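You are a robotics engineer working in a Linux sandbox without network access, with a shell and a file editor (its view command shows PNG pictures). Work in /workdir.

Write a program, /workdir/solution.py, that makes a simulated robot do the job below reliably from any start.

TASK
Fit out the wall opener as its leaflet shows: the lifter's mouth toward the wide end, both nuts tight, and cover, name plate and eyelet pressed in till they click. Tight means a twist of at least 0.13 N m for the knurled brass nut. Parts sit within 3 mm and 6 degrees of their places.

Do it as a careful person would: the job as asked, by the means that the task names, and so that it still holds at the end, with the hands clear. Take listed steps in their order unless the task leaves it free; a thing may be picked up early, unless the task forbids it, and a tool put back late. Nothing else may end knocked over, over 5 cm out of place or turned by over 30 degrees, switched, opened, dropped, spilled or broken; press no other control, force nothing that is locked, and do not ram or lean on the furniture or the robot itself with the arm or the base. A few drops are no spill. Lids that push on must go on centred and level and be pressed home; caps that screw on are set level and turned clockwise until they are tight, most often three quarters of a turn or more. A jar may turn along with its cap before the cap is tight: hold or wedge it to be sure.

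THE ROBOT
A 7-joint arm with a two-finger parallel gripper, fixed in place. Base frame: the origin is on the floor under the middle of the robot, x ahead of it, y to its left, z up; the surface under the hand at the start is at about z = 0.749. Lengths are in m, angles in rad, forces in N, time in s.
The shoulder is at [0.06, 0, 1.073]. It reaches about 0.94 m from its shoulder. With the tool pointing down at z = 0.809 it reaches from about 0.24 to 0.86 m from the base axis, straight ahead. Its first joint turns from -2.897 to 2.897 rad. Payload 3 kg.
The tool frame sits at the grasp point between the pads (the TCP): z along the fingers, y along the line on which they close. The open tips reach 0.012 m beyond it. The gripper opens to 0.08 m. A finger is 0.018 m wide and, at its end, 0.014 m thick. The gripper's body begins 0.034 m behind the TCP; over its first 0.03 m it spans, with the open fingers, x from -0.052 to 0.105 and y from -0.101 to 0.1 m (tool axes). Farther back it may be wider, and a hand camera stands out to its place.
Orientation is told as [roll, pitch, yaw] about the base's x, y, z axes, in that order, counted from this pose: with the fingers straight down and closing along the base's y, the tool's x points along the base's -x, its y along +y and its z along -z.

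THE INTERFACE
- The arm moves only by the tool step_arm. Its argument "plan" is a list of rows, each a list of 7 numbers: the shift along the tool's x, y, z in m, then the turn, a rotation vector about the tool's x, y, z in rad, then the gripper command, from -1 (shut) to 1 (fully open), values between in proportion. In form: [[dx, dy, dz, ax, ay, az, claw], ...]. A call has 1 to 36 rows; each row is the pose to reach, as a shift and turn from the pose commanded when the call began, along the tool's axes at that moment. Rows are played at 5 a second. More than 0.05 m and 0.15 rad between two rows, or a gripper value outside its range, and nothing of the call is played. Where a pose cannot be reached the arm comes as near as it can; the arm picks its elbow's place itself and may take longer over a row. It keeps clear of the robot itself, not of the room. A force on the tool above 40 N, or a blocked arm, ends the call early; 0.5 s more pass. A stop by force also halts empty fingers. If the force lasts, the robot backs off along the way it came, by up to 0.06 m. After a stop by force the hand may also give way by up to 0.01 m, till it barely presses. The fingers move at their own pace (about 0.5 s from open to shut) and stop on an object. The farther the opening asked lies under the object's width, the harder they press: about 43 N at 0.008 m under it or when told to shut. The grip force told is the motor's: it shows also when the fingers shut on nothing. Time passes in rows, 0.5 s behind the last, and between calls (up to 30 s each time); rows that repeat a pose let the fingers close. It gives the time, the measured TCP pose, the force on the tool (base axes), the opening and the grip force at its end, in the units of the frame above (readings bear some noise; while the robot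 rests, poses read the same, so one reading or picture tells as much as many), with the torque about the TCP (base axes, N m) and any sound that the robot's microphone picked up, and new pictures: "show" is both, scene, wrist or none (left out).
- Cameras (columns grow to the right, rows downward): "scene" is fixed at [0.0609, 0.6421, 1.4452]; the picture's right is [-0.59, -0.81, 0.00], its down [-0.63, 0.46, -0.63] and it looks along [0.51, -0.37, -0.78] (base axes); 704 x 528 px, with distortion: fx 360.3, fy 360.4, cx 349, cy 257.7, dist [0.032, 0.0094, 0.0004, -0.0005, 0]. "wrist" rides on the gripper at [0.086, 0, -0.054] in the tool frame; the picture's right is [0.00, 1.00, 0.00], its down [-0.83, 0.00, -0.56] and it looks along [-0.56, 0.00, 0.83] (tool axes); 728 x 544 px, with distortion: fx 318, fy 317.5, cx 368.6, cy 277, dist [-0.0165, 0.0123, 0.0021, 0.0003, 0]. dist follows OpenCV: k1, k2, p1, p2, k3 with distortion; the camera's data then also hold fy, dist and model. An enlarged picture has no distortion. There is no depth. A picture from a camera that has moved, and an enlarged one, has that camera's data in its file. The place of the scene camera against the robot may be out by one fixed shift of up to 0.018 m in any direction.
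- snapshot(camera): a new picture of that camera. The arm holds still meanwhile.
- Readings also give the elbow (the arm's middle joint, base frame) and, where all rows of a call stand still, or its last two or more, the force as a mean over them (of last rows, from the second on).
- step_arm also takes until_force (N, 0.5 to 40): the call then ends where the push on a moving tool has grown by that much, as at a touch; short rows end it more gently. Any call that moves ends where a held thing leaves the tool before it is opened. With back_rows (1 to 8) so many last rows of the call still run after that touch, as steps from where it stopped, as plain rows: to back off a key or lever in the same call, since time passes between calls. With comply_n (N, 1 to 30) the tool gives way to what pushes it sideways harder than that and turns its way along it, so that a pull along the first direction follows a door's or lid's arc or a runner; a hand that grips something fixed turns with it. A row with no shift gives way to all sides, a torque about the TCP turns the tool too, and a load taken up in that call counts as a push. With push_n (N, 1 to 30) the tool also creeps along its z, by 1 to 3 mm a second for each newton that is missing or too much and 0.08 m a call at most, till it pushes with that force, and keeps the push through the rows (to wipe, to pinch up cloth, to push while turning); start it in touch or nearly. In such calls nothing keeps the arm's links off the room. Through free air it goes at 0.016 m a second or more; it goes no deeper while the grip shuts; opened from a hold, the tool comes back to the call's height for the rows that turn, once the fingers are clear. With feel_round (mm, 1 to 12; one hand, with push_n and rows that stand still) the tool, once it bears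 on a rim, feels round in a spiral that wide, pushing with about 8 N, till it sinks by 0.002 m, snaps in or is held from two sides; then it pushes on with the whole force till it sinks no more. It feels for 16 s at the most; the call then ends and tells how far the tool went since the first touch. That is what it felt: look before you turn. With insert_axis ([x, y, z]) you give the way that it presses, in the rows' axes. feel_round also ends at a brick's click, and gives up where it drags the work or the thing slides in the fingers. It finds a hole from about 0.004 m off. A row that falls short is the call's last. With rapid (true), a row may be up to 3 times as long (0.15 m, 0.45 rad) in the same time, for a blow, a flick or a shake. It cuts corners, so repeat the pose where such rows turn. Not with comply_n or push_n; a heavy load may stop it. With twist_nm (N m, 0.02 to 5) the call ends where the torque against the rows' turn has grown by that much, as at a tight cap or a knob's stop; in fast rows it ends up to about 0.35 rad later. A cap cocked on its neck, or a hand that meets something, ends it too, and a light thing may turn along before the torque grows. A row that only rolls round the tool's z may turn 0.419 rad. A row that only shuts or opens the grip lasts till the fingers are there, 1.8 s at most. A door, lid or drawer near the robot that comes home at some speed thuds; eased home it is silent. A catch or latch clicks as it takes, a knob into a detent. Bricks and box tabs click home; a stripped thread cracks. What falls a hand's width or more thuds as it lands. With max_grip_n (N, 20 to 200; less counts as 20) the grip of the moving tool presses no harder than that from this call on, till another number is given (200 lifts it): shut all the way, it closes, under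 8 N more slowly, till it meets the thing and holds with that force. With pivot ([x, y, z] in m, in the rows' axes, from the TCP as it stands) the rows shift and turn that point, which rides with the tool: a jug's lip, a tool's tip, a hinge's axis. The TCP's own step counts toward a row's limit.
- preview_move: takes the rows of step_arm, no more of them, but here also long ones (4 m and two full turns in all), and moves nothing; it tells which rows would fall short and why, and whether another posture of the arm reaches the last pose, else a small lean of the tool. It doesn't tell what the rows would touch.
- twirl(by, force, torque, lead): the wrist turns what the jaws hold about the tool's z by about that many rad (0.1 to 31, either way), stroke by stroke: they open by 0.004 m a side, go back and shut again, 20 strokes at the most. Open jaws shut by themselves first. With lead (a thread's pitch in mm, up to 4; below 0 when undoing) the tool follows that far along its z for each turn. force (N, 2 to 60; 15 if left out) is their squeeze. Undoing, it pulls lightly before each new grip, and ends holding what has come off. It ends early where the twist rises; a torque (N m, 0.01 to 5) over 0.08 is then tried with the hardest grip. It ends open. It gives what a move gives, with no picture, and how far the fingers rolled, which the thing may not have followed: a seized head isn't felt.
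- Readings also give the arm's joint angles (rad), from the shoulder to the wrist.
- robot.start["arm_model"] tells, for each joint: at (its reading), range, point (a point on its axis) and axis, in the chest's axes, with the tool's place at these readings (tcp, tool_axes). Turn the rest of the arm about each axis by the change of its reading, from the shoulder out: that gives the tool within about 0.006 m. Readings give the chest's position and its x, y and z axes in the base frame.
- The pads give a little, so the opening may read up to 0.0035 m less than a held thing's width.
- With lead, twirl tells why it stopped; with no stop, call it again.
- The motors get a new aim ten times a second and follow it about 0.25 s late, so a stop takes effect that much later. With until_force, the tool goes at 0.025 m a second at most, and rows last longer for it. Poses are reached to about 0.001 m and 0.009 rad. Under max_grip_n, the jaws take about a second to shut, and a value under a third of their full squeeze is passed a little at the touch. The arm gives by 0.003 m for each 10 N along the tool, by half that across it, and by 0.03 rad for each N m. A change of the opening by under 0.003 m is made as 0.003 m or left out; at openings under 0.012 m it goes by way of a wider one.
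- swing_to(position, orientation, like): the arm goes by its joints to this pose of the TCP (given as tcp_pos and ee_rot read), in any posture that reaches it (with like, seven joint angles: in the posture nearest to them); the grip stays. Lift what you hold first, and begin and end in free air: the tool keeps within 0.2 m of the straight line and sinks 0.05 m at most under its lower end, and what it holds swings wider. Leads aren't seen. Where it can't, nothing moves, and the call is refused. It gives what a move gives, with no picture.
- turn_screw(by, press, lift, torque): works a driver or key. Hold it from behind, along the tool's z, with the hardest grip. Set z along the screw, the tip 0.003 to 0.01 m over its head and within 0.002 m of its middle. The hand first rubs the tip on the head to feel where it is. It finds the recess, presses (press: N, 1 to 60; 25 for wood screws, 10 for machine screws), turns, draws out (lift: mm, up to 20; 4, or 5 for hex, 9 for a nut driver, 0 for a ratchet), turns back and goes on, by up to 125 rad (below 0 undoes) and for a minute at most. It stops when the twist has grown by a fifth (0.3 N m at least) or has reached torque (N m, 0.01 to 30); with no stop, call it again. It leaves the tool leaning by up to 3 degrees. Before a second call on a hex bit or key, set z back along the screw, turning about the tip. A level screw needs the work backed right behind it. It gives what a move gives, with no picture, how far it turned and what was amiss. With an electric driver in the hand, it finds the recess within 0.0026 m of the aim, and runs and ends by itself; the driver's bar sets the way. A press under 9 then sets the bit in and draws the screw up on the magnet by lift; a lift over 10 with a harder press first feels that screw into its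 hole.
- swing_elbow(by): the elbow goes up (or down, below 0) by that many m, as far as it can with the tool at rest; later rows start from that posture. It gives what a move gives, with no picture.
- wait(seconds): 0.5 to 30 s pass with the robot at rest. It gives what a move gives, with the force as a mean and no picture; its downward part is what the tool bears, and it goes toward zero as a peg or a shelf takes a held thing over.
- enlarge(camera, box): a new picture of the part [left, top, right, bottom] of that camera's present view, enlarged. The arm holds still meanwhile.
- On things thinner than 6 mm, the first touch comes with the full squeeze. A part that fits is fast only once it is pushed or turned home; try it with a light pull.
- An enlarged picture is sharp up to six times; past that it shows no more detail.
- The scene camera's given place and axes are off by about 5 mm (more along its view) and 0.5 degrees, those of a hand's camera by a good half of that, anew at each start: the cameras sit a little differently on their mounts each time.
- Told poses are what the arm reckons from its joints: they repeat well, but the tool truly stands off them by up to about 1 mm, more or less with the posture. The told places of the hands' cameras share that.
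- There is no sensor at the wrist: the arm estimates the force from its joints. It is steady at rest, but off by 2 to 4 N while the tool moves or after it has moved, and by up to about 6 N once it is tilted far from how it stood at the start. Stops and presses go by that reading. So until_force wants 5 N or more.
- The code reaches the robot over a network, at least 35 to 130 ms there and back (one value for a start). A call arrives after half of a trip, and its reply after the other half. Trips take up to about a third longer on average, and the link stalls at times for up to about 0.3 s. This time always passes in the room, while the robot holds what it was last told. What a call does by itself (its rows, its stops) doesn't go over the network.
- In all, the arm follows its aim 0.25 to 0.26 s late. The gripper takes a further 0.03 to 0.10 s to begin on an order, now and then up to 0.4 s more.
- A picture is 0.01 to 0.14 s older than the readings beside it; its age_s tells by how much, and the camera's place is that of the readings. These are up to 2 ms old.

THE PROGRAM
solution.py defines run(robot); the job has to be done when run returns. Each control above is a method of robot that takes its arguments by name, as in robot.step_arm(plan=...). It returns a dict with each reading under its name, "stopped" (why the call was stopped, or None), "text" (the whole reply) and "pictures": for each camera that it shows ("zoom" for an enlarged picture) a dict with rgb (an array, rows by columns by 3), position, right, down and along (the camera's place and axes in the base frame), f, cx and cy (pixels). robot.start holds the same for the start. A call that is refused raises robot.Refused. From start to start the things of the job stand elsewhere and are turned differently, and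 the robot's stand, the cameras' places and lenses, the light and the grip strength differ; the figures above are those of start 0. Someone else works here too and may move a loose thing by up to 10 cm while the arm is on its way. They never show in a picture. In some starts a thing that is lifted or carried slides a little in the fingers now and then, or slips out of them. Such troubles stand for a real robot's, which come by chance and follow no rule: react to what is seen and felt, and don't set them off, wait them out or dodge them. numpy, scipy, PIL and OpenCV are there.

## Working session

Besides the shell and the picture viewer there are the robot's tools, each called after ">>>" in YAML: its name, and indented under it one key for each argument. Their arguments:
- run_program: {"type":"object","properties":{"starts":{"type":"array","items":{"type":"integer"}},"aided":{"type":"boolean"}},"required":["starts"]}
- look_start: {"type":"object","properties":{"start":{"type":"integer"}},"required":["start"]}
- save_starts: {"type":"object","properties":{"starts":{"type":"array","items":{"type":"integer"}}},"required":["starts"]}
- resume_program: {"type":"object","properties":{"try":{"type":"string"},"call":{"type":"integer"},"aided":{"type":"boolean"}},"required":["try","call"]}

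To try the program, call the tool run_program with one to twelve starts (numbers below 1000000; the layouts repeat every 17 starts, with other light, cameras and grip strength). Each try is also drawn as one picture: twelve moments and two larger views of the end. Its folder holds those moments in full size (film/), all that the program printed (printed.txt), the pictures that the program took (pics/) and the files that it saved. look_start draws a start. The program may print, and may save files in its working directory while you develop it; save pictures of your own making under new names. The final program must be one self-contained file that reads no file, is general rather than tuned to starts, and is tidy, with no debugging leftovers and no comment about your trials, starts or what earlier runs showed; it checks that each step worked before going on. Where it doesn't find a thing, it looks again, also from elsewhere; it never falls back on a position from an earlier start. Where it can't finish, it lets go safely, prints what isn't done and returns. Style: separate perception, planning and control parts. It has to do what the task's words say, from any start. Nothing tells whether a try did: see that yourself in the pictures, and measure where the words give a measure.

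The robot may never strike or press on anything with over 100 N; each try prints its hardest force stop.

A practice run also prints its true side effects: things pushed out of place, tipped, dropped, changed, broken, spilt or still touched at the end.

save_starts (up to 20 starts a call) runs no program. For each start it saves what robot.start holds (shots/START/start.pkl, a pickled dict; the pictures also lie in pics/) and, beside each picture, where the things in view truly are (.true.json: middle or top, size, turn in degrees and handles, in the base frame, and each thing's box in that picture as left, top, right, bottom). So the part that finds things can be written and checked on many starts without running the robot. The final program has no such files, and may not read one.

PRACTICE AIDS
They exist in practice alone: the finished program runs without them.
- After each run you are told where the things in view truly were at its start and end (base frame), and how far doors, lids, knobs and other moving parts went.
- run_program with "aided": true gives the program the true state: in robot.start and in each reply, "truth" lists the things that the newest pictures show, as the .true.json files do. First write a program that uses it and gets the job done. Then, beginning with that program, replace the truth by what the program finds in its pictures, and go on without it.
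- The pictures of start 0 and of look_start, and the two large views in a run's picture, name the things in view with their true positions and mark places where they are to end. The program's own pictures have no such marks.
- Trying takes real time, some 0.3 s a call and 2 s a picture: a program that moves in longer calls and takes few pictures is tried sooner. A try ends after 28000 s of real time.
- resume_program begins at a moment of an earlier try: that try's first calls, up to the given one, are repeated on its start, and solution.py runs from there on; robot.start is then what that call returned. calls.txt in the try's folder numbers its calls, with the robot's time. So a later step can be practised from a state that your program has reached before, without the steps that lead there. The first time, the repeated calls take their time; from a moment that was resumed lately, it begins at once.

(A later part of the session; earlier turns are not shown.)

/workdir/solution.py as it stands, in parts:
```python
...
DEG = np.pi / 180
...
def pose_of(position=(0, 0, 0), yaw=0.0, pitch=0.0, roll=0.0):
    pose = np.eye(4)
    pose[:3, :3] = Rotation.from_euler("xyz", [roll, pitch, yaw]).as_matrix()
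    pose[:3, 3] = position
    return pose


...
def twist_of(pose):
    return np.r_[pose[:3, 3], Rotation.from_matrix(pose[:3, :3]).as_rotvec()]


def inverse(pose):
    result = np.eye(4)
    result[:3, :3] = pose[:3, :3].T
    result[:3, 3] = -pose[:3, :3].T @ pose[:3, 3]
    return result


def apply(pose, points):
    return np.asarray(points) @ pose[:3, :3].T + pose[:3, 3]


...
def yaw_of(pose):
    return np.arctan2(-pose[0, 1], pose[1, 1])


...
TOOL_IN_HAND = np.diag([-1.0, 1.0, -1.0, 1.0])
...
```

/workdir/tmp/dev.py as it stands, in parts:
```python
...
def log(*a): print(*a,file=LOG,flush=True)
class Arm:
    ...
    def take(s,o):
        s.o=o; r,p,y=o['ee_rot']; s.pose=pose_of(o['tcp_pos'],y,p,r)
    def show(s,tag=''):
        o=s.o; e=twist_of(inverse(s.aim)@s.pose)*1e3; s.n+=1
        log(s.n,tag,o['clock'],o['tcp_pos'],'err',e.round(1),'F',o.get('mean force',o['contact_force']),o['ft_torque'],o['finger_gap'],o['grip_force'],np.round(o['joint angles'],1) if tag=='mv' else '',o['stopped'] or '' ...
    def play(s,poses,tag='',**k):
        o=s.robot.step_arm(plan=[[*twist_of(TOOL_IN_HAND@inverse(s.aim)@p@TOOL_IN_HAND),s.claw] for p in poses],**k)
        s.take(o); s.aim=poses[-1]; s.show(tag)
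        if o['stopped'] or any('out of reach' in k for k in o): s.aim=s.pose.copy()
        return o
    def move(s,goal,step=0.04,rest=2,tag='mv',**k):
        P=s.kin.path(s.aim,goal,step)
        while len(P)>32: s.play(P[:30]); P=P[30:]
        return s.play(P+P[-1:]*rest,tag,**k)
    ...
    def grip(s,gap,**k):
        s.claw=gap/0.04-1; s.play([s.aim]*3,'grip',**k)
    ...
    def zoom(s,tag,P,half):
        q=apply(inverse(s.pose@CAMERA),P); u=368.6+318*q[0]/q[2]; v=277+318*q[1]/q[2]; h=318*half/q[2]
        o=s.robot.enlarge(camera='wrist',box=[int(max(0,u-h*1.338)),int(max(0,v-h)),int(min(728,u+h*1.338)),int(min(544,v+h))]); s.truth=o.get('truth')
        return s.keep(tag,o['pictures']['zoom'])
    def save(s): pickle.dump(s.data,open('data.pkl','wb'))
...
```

View /workdir/tmp/a.png

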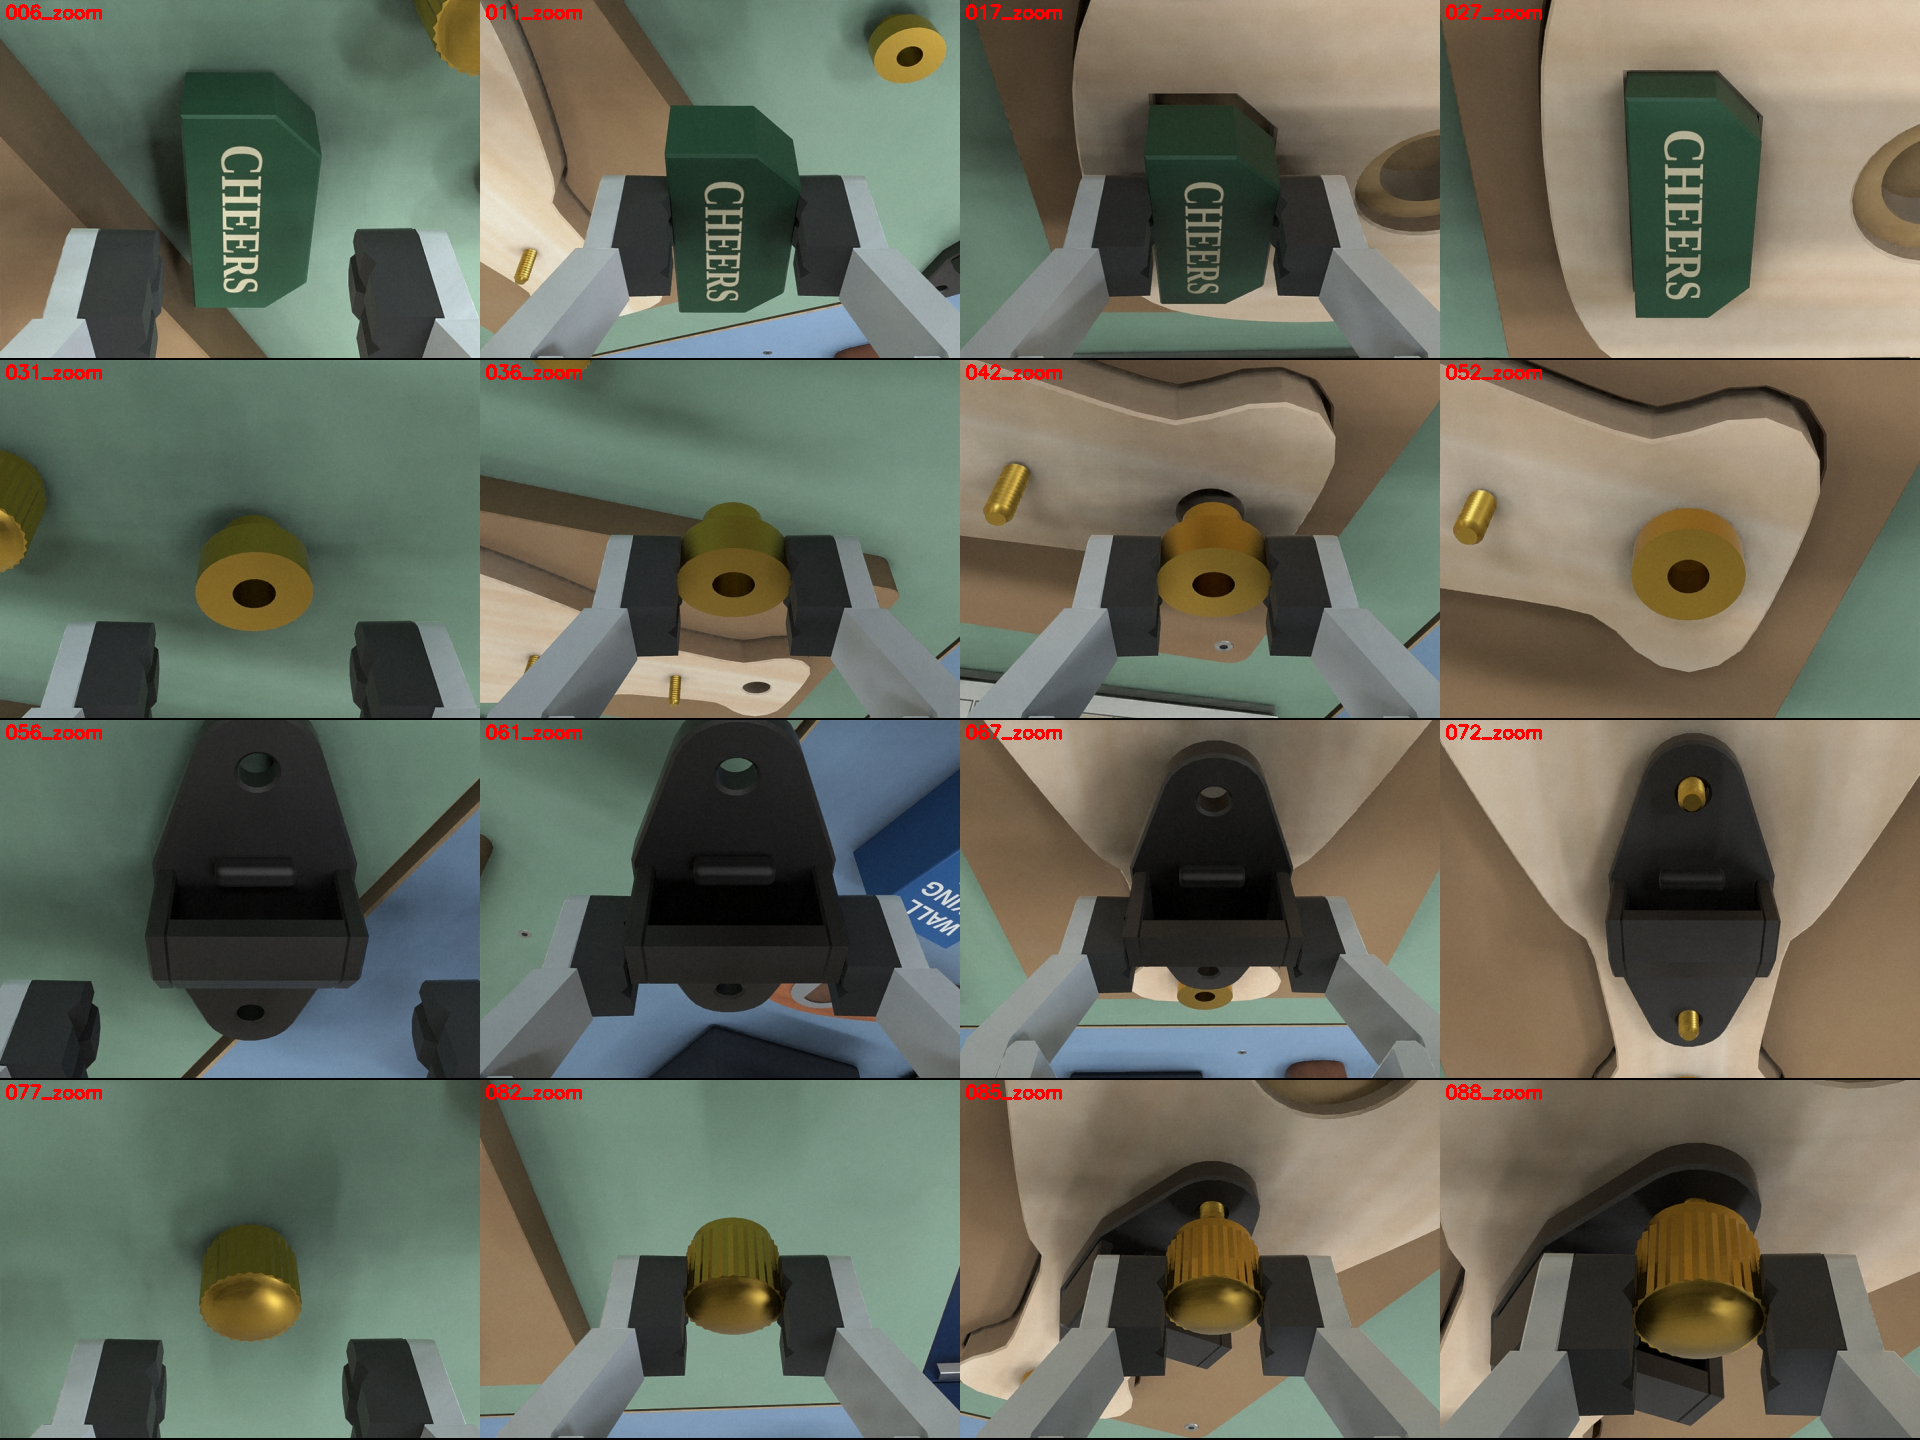

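```bash
cd /workdir; cat > tmp/run1.py <<'E'
def run(robot):
    log(list(robot.start.keys()))
    a=Arm(robot); K=a.kin
    def tr(): log('   nut',[(t['centre'],t['yaw'],t['tilt'],t['foot_top_z']) for t in a.truth if 'brass nut' in t['name'] and t['centre'][0]>0.5])
    C=a.pose[:3,3].copy()
    try:
        z=C[2]-0.002
        for i in range(14):
            a.claw=-1
            a.move(pose_of((C[0],C[1],z),120*DEG),tag='down',max_grip_n=20)
            a.move(pose_of((C[0],C[1],z),60*DEG),tag='turn')
            z=a.pose[2,3]
            a.aim[2,3]+=0
            a.claw=0.027/0.04-1; a.play([pose_of((C[0],C[1],z),60*DEG)]*2,'open')
            a.move(pose_of((C[0],C[1],z),120*DEG),tag='back')
            if i<3 or i%3==1: a.zoom('nut on',apply(a.pose,(0,0,-0.012)),0.03); tr()
            a.grip(0); z-=0.0015
    finally: a.save()
E
cat src/[a-m]_*.py tmp/dev.py tmp/run1.py > solution.py
```

```text
(no output)
```

>>> resume_program:
  try: "runs/009_start0"
  call: 73
  aided: true

```text
start 0: the program ran to its end; ended at 223 s after 77 calls; force stops 0; side effects: wo nut1 is still touched; picture: runs/010_start0/film.png
truly, at the start (base frame, m): pot magnet middle [0.297, 0.403, 0.745], turned 110.0 degrees; hooded iron lifter middle [0.342, 0.674, 0.752], turned -149.0 degrees; walnut magnet cover middle [0.305, 0.309, 0.748], turned -168.0 degrees; green name plate middle [0.412, 0.479, 0.747], turned -25.0 degrees; brass hanging eyelet middle [0.355, 0.505, 0.748], turned 86.0 degrees; knurled brass nut middle [0.372, 0.36, 0.748], turned -114.0 degrees; knurled brass nut middle [0.356, 0.449, 0.748], turned 123.0 degrees; caddy end panel middle [0.385, 0.205, 0.808], turned 0.0 degrees; caddy cross divider middle [0.363, 0.16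, 0.779], turned 0.0 degrees; pine slat middle [0.45, 0.04, 0.758], turned -90.0 degrees; pine slat middle [0.45, 0.078, 0.758], turned -90.0 degrees; walnut slat middle [0.45, 0.003, 0.758], turned -90.0 degrees; caddy end panel middle [0.543, 0.16, 0.808], turned 0.0 degrees; pine slat middle [0.45, 0.115, 0.758], turned -90.0 degrees; walnut slat middle [0.45, -0.035, 0.758], turned -90.0 degrees; pine slat middle [0.45, -0.072, 0.758], turned -90.0 degrees
truly, at the end (base frame, m): pot magnet middle [0.297, 0.403, 0.745], turned 110.0 degrees; hooded iron lifter middle [0.53, 0.497, 0.781], turned -90.0 degrees; walnut magnet cover middle [0.305, 0.309, 0.748], turned -168.0 degrees; green name plate middle [0.53, 0.352, 0.771], turned -90.0 degrees; brass hanging eyelet middle [0.53, 0.577, 0.769], turned 86.0 degrees; knurled brass nut middle [0.372, 0.36, 0.748], turned -114.0 degrees; knurled brass nut middle [0.53, 0.46, 0.787], turned 37.0 degrees; opener plaque middle [0.53, 0.46, 0.766], turned -90.0 degrees; leaflet middle [0.792, 0.459, 0.873], turned -88.0 degrees; caddy cross divider middle [0.565, 0.205, 0.779], turned 0.0 degrees; caddy end panel middle [0.385, 0.205, 0.808], turned 0.0 degrees; caddy end panel middle [0.543, 0.16, 0.808], turned 0.0 degrees; caddy cross divider middle [0.363, 0.16, 0.779], turned 0.0 degrees; pine slat middle [0.45, 0.115, 0.758], turned -90.0 degrees; cherry pocket opener middle [0.435, 0.825, 0.749], turned -87.0 degrees; blue fixings pack middle [0.335, 0.78, 0.755], turned -95.0 degrees
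truly, parts that move: brown carton right bottom flap turns from 90 (shut) to 0 (open) degrees: -0 at the start, -0 to -0 on the way, -0 at the end; brown carton right wall turns from 90 (shut) to 0 (open) degrees: 2 at the start, 2 to 2 on the way, 2 at the end; brown carton back bottom flap turns from 90 (shut) to 0 (open) degrees: 0 at the start, 0 to 0 on the way, 0 at the end
```

```bash
cd /workdir; ls runs; d=$(ls -d runs/010*); cut -c1-250 $d/log.txt | grep -v -e down -e open -e grip
```

```text
002_start1
003_start0
004_start0
005_start1
006_start1
007_start0
007_start8
008_start0
009_start0
010_start0
2 turn 94.7 [0.5304, 0.46, 0.8006] err [ 0.1 -0.   1.9 -2.   0.  -2.2] F [0.15, -0.83, 4.45] [-0.22, 0.2, 0.09] 0.0197 21.9   
4 back 98.4 [0.5302, 0.4602, 0.7999] err [ 0.3 -0.1 -0.7 -3.   3.  -3.4] F [0.47, 1.23, -0.05] [-0.22, 0.03, -0.01] 0.0267 0.1   
   nut [([0.53, 0.46, 0.789], 97.0, 0, [0.781, 0.798])]
8 turn 104.0 [0.5303, 0.4601, 0.7999] err [ 0.2  0.1  0.8 -2.   2.  -3.2] F [0.11, 1.45, 3.01] [-0.21, -0.18, -0.04] 0.0203 16.6   
10 back 107.9 [0.53, 0.4596, 0.7993] err [-0.1  0.4 -0.6  0.   3.  -3.4] F [-0.29, -0.15, -0.33] [0.1, -0.09, 0.06] 0.0273 0.0   
   nut [([0.53, 0.46, 0.789], 37.0, 0, [0.781, 0.798])]
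14 turn 113.7 [0.5301, 0.4597, 0.7992] err [-0.3  0.1  0.8  0.   2.  -7.2] F [-0.68, 0.49, 2.02] [0.16, -0.06, 0.0] 0.0203 16.7   
16 back 117.6 [0.5298, 0.4601, 0.7988] err [ 0.4  0.3 -0.4  2.   1.  -1.4] F [-1.05, 0.18, -0.1] [0.04, -0.11, 0.03] 0.0273 0.1   
   nut [([0.53, 0.46, 0.789], -23.0, 0, [0.78, 0.797])]
20 turn 123.2 [0.5305, 0.4601, 0.7984] err [ 0.3 -0.1  0.7  0.   2.  -7.2] F [1.84, -0.01, 3.57] [-0.08, -0.01, 0.1] 0.0197 16.3   
22 back 127.1 [0.53, 0.4602, 0.7983] err [ 0.4  0.1 -0.1  2.   2.  -5.4] F [0.47, 0.67, 0.6] [0.06, -0.11, 0.03] 0.0267 0.0   
25 turn 132.6 [0.5301, 0.4601, 0.7984] err [ 0.1  0.3  1.5  2.  -2.  -0.2] F [-1.76, -0.83, 2.72] [0.15, -0.02, -0.03] 0.0203 17.1   
27 back 136.4 [0.5302, 0.4597, 0.7982] err [-0.1  0.2 -0.2 -4.   3.  -3.4] F [1.21, 0.8, 0.7] [-0.14, 0.1, -0.02] 0.0273 0.1   
   nut [([0.53, 0.46, 0.789], -143.0, 0, [0.78, 0.797])]
31 turn 141.9 [0.5301, 0.4599, 0.7982] err [-0.1  0.2  1.3 -2.   2.   1.8] F [-0.25, -0.09, 3.84] [0.01, 0.13, -0.02] 0.0203 16.6   
33 back 145.7 [0.5297, 0.4597, 0.7982] err [ 0.1  0.6  0.   4.   2.  -1.4] F [-0.09, 1.6, -0.31] [-0.32, 0.05, -0.09] 0.0273 0.1   
36 turn 151.2 [0.5303, 0.4602, 0.798] err [ 0.3  0.2  1.3  4.  -0.  -0.2] F [-1.56, -1.54, 4.36] [0.08, -0.06, -0.17] 0.0197 17.0   
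38 back 154.9 [0.5304, 0.4602, 0.7979] err [ 0.2 -0.2 -0.1  4.  -1.  -0.4] F [-0.2, 0.94, -0.11] [-0.01, -0.09, -0.12] 0.0267 0.1   
41 turn 160.4 [0.5303, 0.4599, 0.7977] err [ 0.   0.   1.2 -0.  -2.  -0.2] F [-0.54, -0.67, 2.81] [0.13, -0.03, 0.0] 0.0203 16.8   
43 back 164.2 [0.5301, 0.46, 0.7974] err [ 0.2  0.1 -0.3 -2.  -2.  -1.4] F [-0.01, 0.36, -0.66] [0.16, -0.09, 0.03] 0.0273 0.0   
   nut [([0.53, 0.46, 0.788], 37.0, 0, [0.78, 0.797])]
47 turn 169.8 [0.5303, 0.46, 0.7973] err [ 0.1  0.1  1.1 -2.  -4.  -3.2] F [0.65, -0.74, 2.54] [0.02, 0.08, -0.07] 0.0203 16.6   
49 back 173.5 [0.5297, 0.4604, 0.7971] err [ 0.7  0.3 -0.2 -4.  -2.  -2.4] F [0.42, 0.17, -0.77] [-0.01, -0.04, -0.08] 0.0273 0.0   
52 turn 179.0 [0.5303, 0.4602, 0.797] err [ 0.3  0.2  1.2 -3.  -3.  -2.2] F [1.46, 1.93, 2.84] [-0.05, 0.01, -0.04] 0.0197 16.6   
54 back 182.7 [0.5298, 0.4604, 0.7968] err [ 0.7  0.2 -0.2  0.   3.  -3.4] F [0.66, 0.42, 0.35] [0.14, 0.06, 0.04] 0.0267 0.1   
57 turn 188.3 [0.5305, 0.4604, 0.7966] err [ 0.5  0.1  1.1  0.   3.  -3.2] F [0.15, -0.82, 3.12] [0.15, -0.14, 0.05] 0.0203 16.6   
59 back 192.0 [0.5303, 0.4598, 0.7964] err [-0.1  0.  -0.2  2.   2.  -5.4] F [-0.83, 0.45, -0.55] [-0.03, -0.26, -0.02] 0.0273 0.0   
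   nut [([0.53, 0.46, 0.788], -143.0, 0, [0.779, 0.796])]
63 turn 198.1 [0.5304, 0.4599, 0.7964] err [ 0.  -0.1  1.3  2.  -0.  -1.2] F [-0.61, -0.79, 2.46] [0.17, -0.02, 0.05] 0.02 21.0   
65 back 201.8 [0.5301, 0.4602, 0.7963] err [ 0.4  0.  -0.1  2.  -0.  -3.4] F [0.82, 1.07, -0.37] [0.04, 0.01, -0.08] 0.027 0.0   
68 turn 207.3 [0.5306, 0.4602, 0.7962] err [ 0.4 -0.1  1.3  0.   0.  -0.2] F [-2.37, -0.47, 4.6] [-0.04, -0.09, -0.11] 0.0194 21.6   
70 back 211.1 [0.5304, 0.46, 0.796] err [ 0.  -0.1 -0.2  0.   0.  -1.4] F [-0.02, 0.85, 0.08] [0.02, -0.06, 0.04] 0.0264 0.0   
73 turn 216.6 [0.5306, 0.4601, 0.7959] err [ 0.3 -0.2  1.2  0.   0.  -3.2] F [0.09, -0.38, 1.76] [0.05, 0.03, 0.03] 0.0203 16.3   
75 back 220.8 [0.5299, 0.4601, 0.7955] err [ 0.4  0.2 -0.4  0.   1.  -3.4] F [1.01, 0.47, 0.22] [0.02, 0.05, 0.01] 0.0273 0.0   
   nut [([0.53, 0.46, 0.787], 37.0, 0, [0.779, 0.796])]
```

```bash
cd /workdir; tail -2 runs/010_start0/calls.txt; cat > tmp/run1.py <<'E'
def run(robot):
    a=Arm(robot); K=a.kin
    def tr(): log('   nut',[(t['centre'],t['yaw'],t['tilt'],t['foot_top_z']) for t in a.truth if 'brass nut' in t['name'] and t['centre'][0]>0.5])
    C=np.array([0.5302,0.4601,a.pose[2,3]])
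    def rows(L,tag,**k):
        o=robot.step_arm(plan=[[*twist_of(TOOL_IN_HAND@inverse(a.aim)@p@TOOL_IN_HAND),c] for p,c in L],**k)
        a.take(o); a.aim=L[-1][0]; a.show(tag)
        if o['stopped']: a.aim=a.pose.copy()
    op=0.027/0.04-1
    try:
        z=C[2]
        for i in range(34):
            H=lambda y,dz=0: pose_of((C[0],C[1],z+dz),y*DEG)
            rows([(H(120),-1),(H(100,-0.0003),-1),(H(80,-0.0005),-1),(H(60,-0.0005),-1),(H(60,-0.0005),-1)],'turn')
            z-=0.00017 if i<28 else 0
            rows([(H(60),op),(H(80),op),(H(100),op),(H(120),op)],'back')
            if i%8==7 or i>25: a.zoom('nut on',apply(a.pose,(0,0,-0.012)),0.03); tr()
    finally: a.save()
E
cat src/[a-m]_*.py tmp/dev.py tmp/run1.py > solution.py
```

```text
149 220.9 s enlarge
150 222.5 s step_arm
```

>>> resume_program:
  try: "runs/010_start0"
  call: 150
  aided: true

```text
start 0: the program ran to its end; ended at 349 s after 79 calls; force stops 0; side effects: none; picture: runs/011_start0/film.png
truly, at the start (base frame, m): pot magnet middle [0.297, 0.403, 0.745], turned 110.0 degrees; hooded iron lifter middle [0.342, 0.674, 0.752], turned -149.0 degrees; walnut magnet cover middle [0.305, 0.309, 0.748], turned -168.0 degrees; green name plate middle [0.412, 0.479, 0.747], turned -25.0 degrees; brass hanging eyelet middle [0.355, 0.505, 0.748], turned 86.0 degrees; knurled brass nut middle [0.372, 0.36, 0.748], turned -114.0 degrees; knurled brass nut middle [0.356, 0.449, 0.748], turned 123.0 degrees; caddy end panel middle [0.385, 0.205, 0.808], turned 0.0 degrees; caddy cross divider middle [0.363, 0.16, 0.779], turned 0.0 degrees; pine slat middle [0.45, 0.04, 0.758], turned -90.0 degrees; pine slat middle [0.45, 0.078, 0.758], turned -90.0 degrees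; walnut slat middle [0.45, 0.003, 0.758], turned -90.0 degrees; caddy end panel middle [0.543, 0.16, 0.808], turned 0.0 degrees; pine slat middle [0.45, 0.115, 0.758], turned -90.0 degrees; walnut slat middle [0.45, -0.035, 0.758], turned -90.0 degrees; pine slat middle [0.45, -0.072, 0.758], turned -90.0 degrees
truly, at the end (base frame, m): pot magnet middle [0.297, 0.403, 0.745], turned 110.0 degrees; hooded iron lifter middle [0.53, 0.497, 0.781], turned -90.0 degrees; walnut magnet cover middle [0.305, 0.309, 0.748], turned -168.0 degrees; green name plate middle [0.529, 0.352, 0.771], turned -90.0 degrees; brass hanging eyelet middle [0.531, 0.577, 0.769], turned 86.0 degrees; knurled brass nut middle [0.372, 0.36, 0.748], turned -114.0 degrees; knurled brass nut middle [0.53, 0.46, 0.783], turned 132.0 degrees; opener plaque middle [0.53, 0.46, 0.766], turned -90.0 degrees; leaflet middle [0.792, 0.459, 0.873], turned -88.0 degrees; caddy cross divider middle [0.565, 0.205, 0.779], turned 0.0 degrees; caddy end panel middle [0.385, 0.205, 0.808], turned 0.0 degrees; caddy end panel middle [0.543, 0.16, 0.808], turned 0.0 degrees; caddy cross divider middle [0.363, 0.16, 0.779], turned 0.0 degrees; pine slat middle [0.45, 0.115, 0.758], turned -90.0 degrees; cherry pocket opener middle [0.435, 0.825, 0.749], turned -87.0 degrees; blue fixings pack middle [0.335, 0.78, 0.755], turned -95.0 degrees
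```

```bash
cd /workdir; d=$(ls -d runs/011*); cut -c1-250 $d/log.txt | grep -v -e back | tail -42
```

```text
7 turn 234.7 [0.5307, 0.4599, 0.7947] err [ 0.1 -0.5  0.2  2.  -3.  -0.2] F [0.1, 0.2, 0.2] [0.0, -0.08, -0.01] 0.0203 16.8   
9 turn 238.6 [0.5307, 0.4598, 0.7946] err [-0.  -0.6  0.3  0.   2.  -0.2] F [1.1, -0.1, -0.6] [-0.01, -0.02, 0.03] 0.0197 17.2   
11 turn 242.2 [0.5305, 0.4597, 0.7944] err [-0.2 -0.5  0.2  2.   0.   1.8] F [-0.9, 0.4, -0.4] [-0.03, -0.1, -0.07] 0.0206 16.7   
13 turn 245.7 [0.5307, 0.4598, 0.7942] err [-0.  -0.6  0.2  0.  -2.   1.8] F [0.4, 0.0, 0.0] [-0.08, 0.03, 0.15] 0.0203 16.8   
15 turn 249.2 [0.5303, 0.4595, 0.7942] err [-0.5 -0.4  0.4 -0.  -2.  -3.2] F [0.0, 0.9, 0.2] [-0.04, -0.09, 0.01] 0.0197 16.5   
   nut [([0.53, 0.46, 0.786], -83.0, 0, [0.777, 0.794])]
18 turn 252.7 [0.5305, 0.4599, 0.7938] err [-0.  -0.4  0.2  2.   0.   1.8] F [-0.2, 2.0, 0.4] [-0.15, -0.06, 0.09] 0.0206 16.7   
20 turn 256.2 [0.5302, 0.4596, 0.7935] err [-0.4 -0.3  0.   2.  -0.  -0.2] F [-0.8, -0.4, 0.4] [0.26, -0.15, -0.02] 0.0203 16.7   
22 turn 259.9 [0.5304, 0.4599, 0.7936] err [-0.1 -0.3  0.3  1.  -3.  -3.2] F [-0.6, 1.0, -0.3] [0.04, -0.1, -0.01] 0.0197 16.6   
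24 turn 263.4 [0.5302, 0.4596, 0.7934] err [-0.4 -0.3  0.3  2.  -3.   1.8] F [1.3, 1.1, 0.3] [-0.08, -0.06, -0.05] 0.0206 16.3   
26 turn 266.9 [0.5302, 0.4603, 0.7932] err [0.2 0.1 0.2 0.  0.  1.8] F [-1.5, 0.5, 0.9] [0.08, -0.23, -0.02] 0.0203 16.7   
28 turn 270.5 [0.5304, 0.46, 0.793] err [ 0.  -0.2  0.2  2.  -4.  -0.2] F [0.5, -0.4, -0.1] [0.08, 0.05, -0.01] 0.0197 16.7   
30 turn 274.0 [0.5303, 0.46, 0.7927] err [-0.  -0.1  0.1  0.  -3.   3.8] F [0.3, 0.8, 0.2] [-0.03, -0.04, 0.08] 0.0203 17.1   
32 turn 277.4 [0.5301, 0.46, 0.7924] err [-0.1  0.  -0.   0.   0.  -2.2] F [0.8, 1.8, -1.2] [-0.14, 0.14, -0.03] 0.0203 16.8   
   nut [([0.53, 0.46, 0.784], 156.0, 0, [0.776, 0.793])]
35 turn 281.4 [0.5302, 0.4601, 0.7923] err [ 0.   0.   0.   3.  -0.  -0.2] F [-1.3, 0.5, 0.2] [-0.03, -0.1, 0.03] 0.0197 16.7   
37 turn 284.8 [0.5302, 0.4599, 0.7919] err [-0.2 -0.1 -0.2 -2.  -4.  -0.2] F [-0.2, 0.0, 0.2] [-0.01, 0.02, -0.07] 0.0203 16.9   
39 turn 288.7 [0.5306, 0.4596, 0.7916] err [-0.2 -0.6 -0.3  2.   3.  -0.2] F [-0.8, 0.3, -1.4] [0.04, -0.23, 0.09] 0.0203 16.6   
41 turn 292.6 [0.5307, 0.4597, 0.7915] err [-0.1 -0.6 -0.3  4.  -2.  -2.2] F [-1.1, 1.2, -0.7] [-0.03, -0.15, -0.06] 0.0197 16.5   
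43 turn 296.2 [0.5306, 0.4598, 0.7915] err [-0.1 -0.5 -0.1  2.   2.   1.8] F [-1.1, 0.4, 1.7] [-0.07, -0.15, -0.04] 0.0203 16.6   
45 turn 300.1 [0.5306, 0.46, 0.7915] err [ 0.1 -0.4  0.1 -4.  -3.  -0.2] F [0.4, 0.0, -0.4] [0.07, -0.19, 0.04] 0.0203 16.8   
47 turn 303.7 [0.5302, 0.4601, 0.7907] err [ 0.   0.  -0.6  0.  -2.   1.8] F [-1.4, 1.6, 0.2] [-0.13, 0.06, 0.08] 0.0197 17.0   
49 turn 307.7 [0.5301, 0.4597, 0.7905] err [-0.4 -0.1 -0.6  2.  -2.   4.8] F [-0.4, 0.8, 0.6] [0.02, 0.06, 0.1] 0.0197 16.7   
   nut [([0.53, 0.46, 0.783], 135.0, 0, [0.775, 0.792])]
52 turn 311.5 [0.53, 0.4598, 0.7901] err [-0.4  0.  -0.8  2.  -3.   3.8] F [-1.4, -0.3, -0.7] [0.03, -0.08, 0.22] 0.0197 16.8   
54 turn 315.4 [0.5299, 0.4598, 0.79] err [-0.4  0.1 -0.7  0.  -4.   4.8] F [0.1, 0.8, 0.2] [0.05, -0.13, 0.16] 0.0197 20.9   
56 turn 319.1 [0.53, 0.4595, 0.7896] err [-0.6 -0.1 -1.   0.  -3.   3.8] F [-0.9, 0.4, 0.0] [0.06, -0.11, 0.24] 0.0197 18.7   
   nut [([0.53, 0.46, 0.783], 134.0, 0, [0.775, 0.792])]
59 turn 323.2 [0.5302, 0.4598, 0.7898] err [-0.3 -0.2 -0.6 -0.   2.   1.8] F [0.1, 1.5, -0.7] [-0.12, -0.03, 0.17] 0.0197 22.3   
   nut [([0.53, 0.46, 0.783], 134.0, 0, [0.775, 0.792])]
62 turn 326.8 [0.5296, 0.4596, 0.7892] err [-0.7  0.3 -1.   2.   0.   1.8] F [-3.6, -2.3, 0.8] [0.05, 0.0, 0.09] 0.0197 17.9   
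   nut [([0.53, 0.461, 0.783], 133.0, 0, [0.775, 0.792])]
65 turn 330.8 [0.5301, 0.46, 0.7898] err [-0.1  0.  -0.4 -0.   2.   2.8] F [-0.6, -0.2, 0.8] [0.12, 0.13, -0.19] 0.0197 21.3   
   nut [([0.53, 0.461, 0.783], 133.0, 0, [0.775, 0.792])]
68 turn 334.9 [0.5301, 0.4602, 0.7896] err [ 0.   0.1 -0.6  0.  -3.   1.8] F [2.7, 3.2, 1.1] [-0.1, -0.08, 0.08] 0.0197 17.4   
   nut [([0.53, 0.46, 0.783], 133.0, 0, [0.775, 0.792])]
71 turn 339.1 [0.5298, 0.4598, 0.7895] err [-0.5  0.2 -0.7  2.  -2.   2.8] F [-0.7, -0.7, 0.8] [-0.11, -0.04, 0.04] 0.0197 21.5   
   nut [([0.53, 0.461, 0.783], 133.0, 0, [0.775, 0.792])]
74 turn 343.9 [0.5301, 0.4599, 0.7895] err [-0.2 -0.  -0.7  2.  -4.   5.8] F [-0.5, 1.8, -1.6] [-0.19, -0.02, 0.0] 0.0197 21.4   
   nut [([0.53, 0.46, 0.783], 132.0, 0, [0.775, 0.792])]
77 turn 347.5 [0.5304, 0.4599, 0.7897] err [-0.1 -0.3 -0.5  2.   4.  -0.2] F [-0.2, 1.5, 0.0] [0.1, -0.09, 0.0] 0.0197 18.3   
   nut [([0.53, 0.46, 0.783], 132.0, 0, [0.775, 0.792])]
```

```bash
cd /workdir; grep -n -c . runs/011_start0/calls.txt; sed -n '190,203p' runs/011_start0/calls.txt; cat > tmp/run1.py <<'E'
def run(robot):
    a=Arm(robot); K=a.kin
    def tr(): a.zoom('nut on',apply(a.pose,(0,0,-0.012)),0.03); log('   nut',[(t['centre'],t['yaw'],t['tilt'],t['foot_top_z']) for t in a.truth if 'brass nut' in t['name'] and t['centre'][0]>0.5])
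    C=np.array([0.5302,0.4601,a.pose[2,3]])
    def rows(L,tag,**k):
        o=robot.step_arm(plan=[[*twist_of(TOOL_IN_HAND@inverse(a.aim)@p@TOOL_IN_HAND),c] for p,c in L],**k)
        a.take(o); a.aim=L[-1][0]; a.show(tag+' yaw %.1f'%(yaw_of(a.pose)/DEG))
        if o['stopped']: a.aim=a.pose.copy()
    op=0.027/0.04-1
    H=lambda y,dz=0: pose_of((C[0],C[1],C[2]+dz),y*DEG)
    def back():
        y=yaw_of(a.aim)/DEG
        rows([(H(y),op)]+[(H(v),op) for v in np.linspace(y,120,4)[1:]],'back'); tr()
    try:
        tr()
        for g,tw in ((30,0.15),(30,0.15),(30,0.15),(30,0.25),(200,0.25),(200,0.35),(200,0.5),(200,1.0),(200,1.0)):
            log('GRIP',g,'twist',tw)
            rows([(H(120),-1)]*2,'shut',max_grip_n=g)
            rows([(H(y),-1) for y in range(116,59,-4)],'turn',twist_nm=tw)
            back()
    finally: a.save()
E
cat src/[a-m]_*.py tmp/dev.py tmp/run1.py > solution.py
```

```text
229
190 290.5 s step_arm
191 292.6 s step_arm
192 294.2 s step_arm
193 296.2 s step_arm
194 297.8 s step_arm
195 300.1 s step_arm
196 301.7 s step_arm
197 303.7 s step_arm
198 305.2 s step_arm
199 307.7 s step_arm
200 309.5 s step_arm
201 309.5 s enlarge
202 311.5 s step_arm
203 312.9 s step_arm
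```

>>> resume_program:
  try: "runs/011_start0"
  call: 194
  aided: true

```text
start 0: the program ran to its end; ended at 349 s after 37 calls; force stops 0; side effects: none; picture: runs/012_start0/film.png
truly, at the start (base frame, m): pot magnet middle [0.297, 0.403, 0.745], turned 110.0 degrees; hooded iron lifter middle [0.342, 0.674, 0.752], turned -149.0 degrees; walnut magnet cover middle [0.305, 0.309, 0.748], turned -168.0 degrees; green name plate middle [0.412, 0.479, 0.747], turned -25.0 degrees; brass hanging eyelet middle [0.355, 0.505, 0.748], turned 86.0 degrees; knurled brass nut middle [0.372, 0.36, 0.748], turned -114.0 degrees; knurled brass nut middle [0.356, 0.449, 0.748], turned 123.0 degrees; caddy end panel middle [0.385, 0.205, 0.808], turned 0.0 degrees; caddy cross divider middle [0.363, 0.16, 0.779], turned 0.0 degrees; pine slat middle [0.45, 0.04, 0.758], turned -90.0 degrees; pine slat middle [0.45, 0.078, 0.758], turned -90.0 degrees; walnut slat middle [0.45, 0.003, 0.758], turned -90.0 degrees; caddy end panel middle [0.543, 0.16, 0.808], turned 0.0 degrees; pine slat middle [0.45, 0.115, 0.758], turned -90.0 degrees; walnut slat middle [0.45, -0.035, 0.758], turned -90.0 degrees; pine slat middle [0.45, -0.072, 0.758], turned -90.0 degrees
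truly, at the end (base frame, m): pot magnet middle [0.297, 0.403, 0.745], turned 110.0 degrees; hooded iron lifter middle [0.53, 0.496, 0.781], turned -90.0 degrees; walnut magnet cover middle [0.305, 0.309, 0.748], turned -168.0 degrees; green name plate middle [0.529, 0.352, 0.771], turned -90.0 degrees; brass hanging eyelet middle [0.531, 0.577, 0.769], turned 86.0 degrees; knurled brass nut middle [0.372, 0.36, 0.748], turned -114.0 degrees; knurled brass nut middle [0.53, 0.46, 0.783], turned 115.0 degrees; opener plaque middle [0.53, 0.46, 0.766], turned -90.0 degrees; leaflet middle [0.792, 0.459, 0.873], turned -88.0 degrees; caddy cross divider middle [0.565, 0.205, 0.779], turned 0.0 degrees; caddy end panel middle [0.385, 0.205, 0.808], turned 0.0 degrees; caddy end panel middle [0.543, 0.16, 0.808], turned 0.0 degrees; caddy cross divider middle [0.363, 0.16, 0.779], turned 0.0 degrees; pine slat middle [0.45, 0.115, 0.758], turned -90.0 degrees; cherry pocket opener middle [0.435, 0.825, 0.749], turned -87.0 degrees; blue fixings pack middle [0.335, 0.78, 0.755], turned -95.0 degrees
```

```bash
cd /workdir; d=$(ls -d runs/012*); sed 's/{.stopped in.*got./ /; s/the commanded pose.*//' $d/log.txt | cut -c1-260 | grep -v back
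```

```text
   nut [([0.53, 0.46, 0.784], -144.0, 0, [0.775, 0.792])]
GRIP 30 twist 0.15
2 shut yaw 119.7 299.3 [0.5301, 0.46, 0.7917] err [-0.   0.1  0.2 -4.  -4.  -5.4] F [-0.2, 0.8, 0.1] [0.1, -0.02, 0.06] 0.0203 27.1   
3 turn yaw 59.5 303.7 [0.5309, 0.46, 0.7915] err [ 0.3 -0.7  0.  -3.  -4.  -8.2] F [-0.6, -0.5, 0.7] [-0.02, -0.01, 0.08] 0.0203 27.6   
   nut [([0.53, 0.46, 0.783], 155.0, 0, [0.775, 0.792])]
GRIP 30 twist 0.15
6 shut yaw 119.6 306.9 [0.5305, 0.459, 0.7915] err [-1.1  0.3  0.  -3.  -5.  -7.4] F [-0.66, 0.32, 0.69] [0.01, -0.2, -0.06] 0.0197 27.4   
7 turn yaw 115.4 307.9 [0.5304, 0.459, 0.7915] err [-9.000e-01 -7.000e-01  0.000e+00 -4.000e-01 -3.700e+00  9.668e+02] F [1.0, 1.2, 1.3] [-0.07, 0.14, -0.13] 0.0197 27.5  stopped in row 3: the torque grew by the amount asked; 
   nut [([0.53, 0.46, 0.783], 151.0, 0, [0.775, 0.792])]
GRIP 30 twist 0.15
10 shut yaw 119.9 311.0 [0.5303, 0.4606, 0.7915] err [ 0.4 -0.3  0.  -2.  -3.  -1.4] F [-1.1, -0.16, 0.68] [0.11, -0.05, -0.07] 0.02 25.8   
11 turn yaw 116.4 312.1 [0.5304, 0.4604, 0.7915] err [ 4.000e-01 -0.000e+00  0.000e+00  6.000e-01 -5.600e+00  9.848e+02] F [-0.7, -0.5, -1.4] [0.14, -0.17, -0.09] 0.0197 25.2  stopped in row 3: the torque grew by the amount asked; 
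   nut [([0.531, 0.46, 0.783], 151.0, 0, [0.775, 0.792])]
GRIP 30 twist 0.25
14 shut yaw 120.1 314.6 [0.5303, 0.4605, 0.7913] err [ 0.3 -0.3 -0.2  0.  -3.   1.6] F [-0.17, 0.51, -0.02] [0.15, -0.17, -0.1] 0.0197 28.5   
15 turn yaw 108.0 316.1 [0.5305, 0.4602, 0.7913] err [ 2.000e-01 -2.000e-01 -2.000e-01 -1.900e+00 -8.000e-01  8.378e+02] F [1.2, 1.2, -0.6] [0.03, 0.1, 0.04] 0.0197 27.6  stopped in row 4: the torque grew by the amount asked; 
   nut [([0.53, 0.46, 0.783], 143.0, 0, [0.775, 0.792])]
GRIP 200 twist 0.25
18 shut yaw 120.0 318.7 [0.5305, 0.4602, 0.7916] err [-0.1 -0.3  0.1 -3.   2.  -0.4] F [-0.04, 0.65, 1.05] [0.14, -0.01, -0.02] 0.02 43.1   
19 turn yaw 102.7 320.8 [0.5305, 0.4603, 0.7916] err [ 3.000e-01 -2.000e-01  1.000e-01  0.000e+00  0.000e+00  7.458e+02] F [0.3, 1.6, 0.6] [-0.1, 0.13, -0.05] 0.0194 43.1  stopped in row 6: the torque grew by the amount asked; 
   nut [([0.53, 0.46, 0.783], 139.0, 0, [0.775, 0.792])]
GRIP 200 twist 0.35
22 shut yaw 120.1 323.6 [0.5305, 0.4603, 0.792] err [ 0.  -0.4  0.5 -0.   2.   1.6] F [-1.71, -0.55, 0.2] [-0.06, -0.04, -0.03] 0.02 42.8   
23 turn yaw 96.4 326.9 [0.5306, 0.4597, 0.7922] err [-1.000e-01 -5.000e-01  7.000e-01  0.000e+00  0.000e+00  6.358e+02] F [-0.9, 0.5, 0.2] [0.17, -0.1, -0.13] 0.0191 43.3  stopped in row 7: the torque grew by the amount asked; 
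   nut [([0.53, 0.46, 0.783], 133.0, 0, [0.775, 0.792])]
GRIP 200 twist 0.5
26 shut yaw 120.2 329.9 [0.5301, 0.4597, 0.7916] err [-0.3  0.3  0.1  2.   3.   3.6] F [0.03, 0.39, 0.14] [-0.25, 0.03, -0.08] 0.02 43.1   
27 turn yaw 95.5 332.8 [0.5302, 0.4598, 0.7916] err [-3.000e-01 -2.000e-01  1.000e-01  0.000e+00  0.000e+00  6.198e+02] F [1.1, 3.0, -1.2] [-0.1, -0.06, -0.24] 0.0194 43.2  stopped in row 8: the torque grew by the amount asked; 
   nut [([0.53, 0.46, 0.783], 132.0, 0, [0.775, 0.792])]
GRIP 200 twist 1.0
30 shut yaw 120.4 335.6 [0.5297, 0.4603, 0.7915] err [ 0.4  0.3  0.  -0.   2.   6.6] F [0.54, 0.9, 0.49] [0.08, -0.05, 0.0] 0.02 43.6   
31 turn yaw 60.4 339.6 [0.5303, 0.4601, 0.7915] err [ 0.  -0.1  0.   0.  -2.   6.8] F [0.7, 0.5, 1.3] [-0.09, -0.11, 0.08] 0.0197 43.4   
   nut [([0.53, 0.46, 0.783], 125.0, 0, [0.775, 0.792])]
GRIP 200 twist 1.0
34 shut yaw 120.8 342.4 [0.5297, 0.46, 0.7912] err [ 0.2  0.5 -0.3  2.  -2.  13.6] F [0.67, -0.01, 1.24] [0.15, -0.06, 0.11] 0.0194 42.8   
35 turn yaw 60.6 347.1 [0.5303, 0.46, 0.7912] err [-0.  -0.1 -0.3 -0.   2.  10.8] F [-0.1, -0.7, -0.3] [0.0, 0.0, 0.09] 0.02 43.2   
   nut [([0.53, 0.46, 0.783], 115.0, 0, [0.775, 0.792])]
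```

```bash
cd /workdir; tail -1 runs/012_start0/calls.txt; python3 - <<'E'
s=open('tmp/run1.py').read()
i=s.index('        for g,tw in'); 
s=s[:i]+'''        for g in range(7):
            rows([(H(120),-1)]*2,'shut',max_grip_n=200)
            if g in (2,5):
                for y in range(110,59,-10): rows([(H(y),-1)],'step')
            else: rows([(H(y),-1) for y in range(110,59,-10)],'turn')
            back()
        o=robot.twirl(by=0.8,force=30,torque=0.2,lead=1); log(o['text']); a.take(o); tr()
    finally: a.save()
'''
open('tmp/run1.py','w').write(s)
E
cat src/[a-m]_*.py tmp/dev.py tmp/run1.py > solution.py
```

```text
231 348.8 s enlarge
```

>>> resume_program:
  try: "runs/012_start0"
  call: 231
  aided: true

```text
start 0: the program ran to its end; ended at 399 s after 41 calls; force stops 0; side effects: none; picture: runs/013_start0/film.png
truly, at the start (base frame, m): pot magnet middle [0.297, 0.403, 0.745], turned 110.0 degrees; hooded iron lifter middle [0.342, 0.674, 0.752], turned -149.0 degrees; walnut magnet cover middle [0.305, 0.309, 0.748], turned -168.0 degrees; green name plate middle [0.412, 0.479, 0.747], turned -25.0 degrees; brass hanging eyelet middle [0.355, 0.505, 0.748], turned 86.0 degrees; knurled brass nut middle [0.372, 0.36, 0.748], turned -114.0 degrees; knurled brass nut middle [0.356, 0.449, 0.748], turned 123.0 degrees; caddy end panel middle [0.385, 0.205, 0.808], turned 0.0 degrees; caddy cross divider middle [0.363, 0.16, 0.779], turned 0.0 degrees; pine slat middle [0.45, 0.04, 0.758], turned -90.0 degrees; pine slat middle [0.45, 0.078, 0.758], turned -90.0 degrees; walnut slat middle [0.45, 0.003, 0.758], turned -90.0 degrees; caddy end panel middle [0.543, 0.16, 0.808], turned 0.0 degrees; pine slat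 middle [0.45, 0.115, 0.758], turned -90.0 degrees; walnut slat middle [0.45, -0.035, 0.758], turned -90.0 degrees; pine slat middle [0.45, -0.072, 0.758], turned -90.0 degrees
truly, at the end (base frame, m): pot magnet middle [0.297, 0.403, 0.745], turned 110.0 degrees; hooded iron lifter middle [0.531, 0.497, 0.781], turned -90.0 degrees; walnut magnet cover middle [0.305, 0.309, 0.748], turned -168.0 degrees; green name plate middle [0.529, 0.352, 0.771], turned -90.0 degrees; brass hanging eyelet middle [0.531, 0.577, 0.769], turned 86.0 degrees; knurled brass nut middle [0.372, 0.36, 0.748], turned -114.0 degrees; knurled brass nut middle [0.53, 0.46, 0.783], turned 99.0 degrees; opener plaque middle [0.53, 0.46, 0.766], turned -91.0 degrees; leaflet middle [0.792, 0.459, 0.873], turned -88.0 degrees; caddy cross divider middle [0.565, 0.205, 0.779], turned 0.0 degrees; caddy end panel middle [0.385, 0.205, 0.808], turned 0.0 degrees; caddy end panel middle [0.543, 0.16, 0.808], turned 0.0 degrees; caddy cross divider middle [0.363, 0.16, 0.779], turned 0.0 degrees; pine slat middle [0.45, 0.115, 0.758], turned -90.0 degrees; cherry pocket opener middle [0.435, 0.825, 0.749], turned -87.0 degrees; blue fixings pack middle [0.335, 0.78, 0.755], turned -95.0 degrees
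```

```bash
cd /workdir; d=$(ls -d runs/013*); sed 's/{.stopped in.*got./ /; s/the commanded pose.*//' $d/log.txt | cut -c1-360 | grep -v -e 'back y' -e shut
```

```text
   nut [([0.53, 0.46, 0.783], 115.0, 0, [0.775, 0.792])]
3 turn yaw 60.0 351.6 [0.5303, 0.4604, 0.7915] err [ 0.3  0.1 -0.3  2.   3.  -0.2] F [-1.8, -1.4, 2.1] [0.02, -0.23, 0.23] 0.02 42.9   
   nut [([0.53, 0.46, 0.783], 112.0, 0, [0.775, 0.792])]
7 turn yaw 60.0 356.2 [0.5304, 0.4604, 0.791] err [ 0.4 -0.  -0.8  0.   0.  -0.2] F [-1.9, 1.1, 0.9] [0.27, -0.25, 0.15] 0.02 43.0   
   nut [([0.53, 0.46, 0.783], 108.0, 0, [0.775, 0.792])]
11 step yaw 109.9 359.8 [0.5306, 0.4603, 0.7912] err [ 0.1 -0.4 -0.6  2.   4.  -1.9] F [-0.4, -1.4, 1.4] [0.01, -0.36, -0.09] 0.0197 42.9   
12 step yaw 100.1 360.6 [0.5301, 0.4604, 0.7911] err [ 0.3  0.  -0.7 -0.   2.   1.7] F [2.1, 0.6, -0.5] [0.15, -0.45, 0.24] 0.0197 43.3   
13 step yaw 90.1 361.4 [0.5301, 0.4603, 0.7911] err [ 0.2  0.1 -0.7  2.   0.   2.2] F [-2.1, 0.6, -0.7] [-0.08, -0.2, 0.09] 0.0203 43.2   
14 step yaw 79.8 362.2 [0.5306, 0.4604, 0.7911] err [ 0.4 -0.3 -0.7  2.   2.  -3.3] F [-2.9, 0.8, 2.9] [-0.11, 0.08, -0.04] 0.02 42.6   
15 step yaw 70.1 362.9 [0.5305, 0.4602, 0.7911] err [ 0.2 -0.2 -0.7 -0.   2.   1.3] F [-1.3, 1.0, 0.7] [-0.22, -0.16, 0.17] 0.0197 42.7   
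16 step yaw 60.1 363.7 [0.5306, 0.4603, 0.7911] err [ 0.4 -0.2 -0.7 -0.   2.   1.8] F [-1.6, -0.2, 3.7] [-0.02, -0.21, 0.33] 0.02 43.5   
   nut [([0.53, 0.46, 0.783], 105.0, 0, [0.775, 0.792])]
20 turn yaw 60.3 368.1 [0.5303, 0.4605, 0.791] err [ 0.4  0.1 -0.8 -2.   2.   4.8] F [-1.9, -0.2, 1.0] [0.14, -0.19, 0.4] 0.0197 43.2   
   nut [([0.53, 0.461, 0.783], 104.0, 0, [0.775, 0.792])]
24 turn yaw 60.2 372.7 [0.5301, 0.4606, 0.791] err [ 0.4  0.3 -0.8  2.   2.   2.8] F [0.3, 1.6, -0.3] [-0.01, -0.17, 0.41] 0.0197 43.1   
   nut [([0.53, 0.461, 0.783], 102.0, 0, [0.775, 0.792])]
28 step yaw 110.0 376.3 [0.5304, 0.4602, 0.7913] err [ 0.  -0.2 -0.5  4.   2.   0.1] F [-2.0, -2.4, 0.3] [0.03, -0.08, 0.11] 0.02 43.3   
29 step yaw 100.4 377.0 [0.5299, 0.4605, 0.7913] err [ 0.4  0.2 -0.5  2.   0.   6.7] F [-0.9, -0.7, -0.2] [-0.05, 0.05, 0.34] 0.0197 43.6   
30 step yaw 90.4 377.8 [0.5299, 0.4604, 0.7913] err [ 0.3  0.3 -0.5  1.   0.   6.2] F [-2.6, 0.8, 1.4] [0.07, 0.08, 0.22] 0.02 42.9   
31 step yaw 80.1 378.6 [0.5303, 0.4604, 0.7913] err [ 0.3 -0.  -0.5  0.   0.   1.7] F [-3.2, 0.3, 3.0] [0.19, 0.05, 0.09] 0.0203 42.8   
32 step yaw 69.8 379.3 [0.5306, 0.46, 0.7913] err [ 0.  -0.4 -0.5  2.  -0.  -3.7] F [-1.4, 0.0, 0.9] [-0.13, 0.09, -0.02] 0.0197 43.1   
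33 step yaw 60.5 380.2 [0.5303, 0.4604, 0.7913] err [ 0.3  0.1 -0.5  0.  -1.   8.8] F [0.0, 2.2, 0.6] [-0.07, 0.05, 0.37] 0.0197 43.5   
   nut [([0.53, 0.46, 0.783], 100.0, 0, [0.775, 0.792])]
37 turn yaw 60.1 384.6 [0.53, 0.4605, 0.7914] err [ 0.2  0.4 -0.4  0.  -2.   1.8] F [-2.3, 1.2, 1.4] [-0.01, -0.15, 0.42] 0.0197 42.4   
   nut [([0.53, 0.46, 0.783], 99.0, 0, [0.775, 0.792])]
clock: 398.8
tcp_pos: [0.5299, 0.4601, 0.7916]
ee_rot: [0.001, 0.003, 1.662]
contact_force: [-1.2, 0.9, 0.6]
mean force: [-1.16, 0.86, 0.69]
ft_torque: [0.02, -0.14, -0.07]
finger_gap: 0.0328
grip_force: 0.1
joint angles: [0.499, 0.757, 0.297, 1.754, -0.328, 0.681, -0.684]
elbow: [0.2892, 0.1529, 1.248]
chest position: [0.0, 0.0, 1.073]
chest axes: [[1.0, 0.0, 0.0], [0.0, 1.0, 0.0], [0.0, 0.0, 1.0]]
fingers rolled: 0.349
strokes: 2
stopped: the twist at the wrist rose to the torque asked for
   nut [([0.53, 0.46, 0.783], 99.0, 0, [0.775, 0.792])]
```

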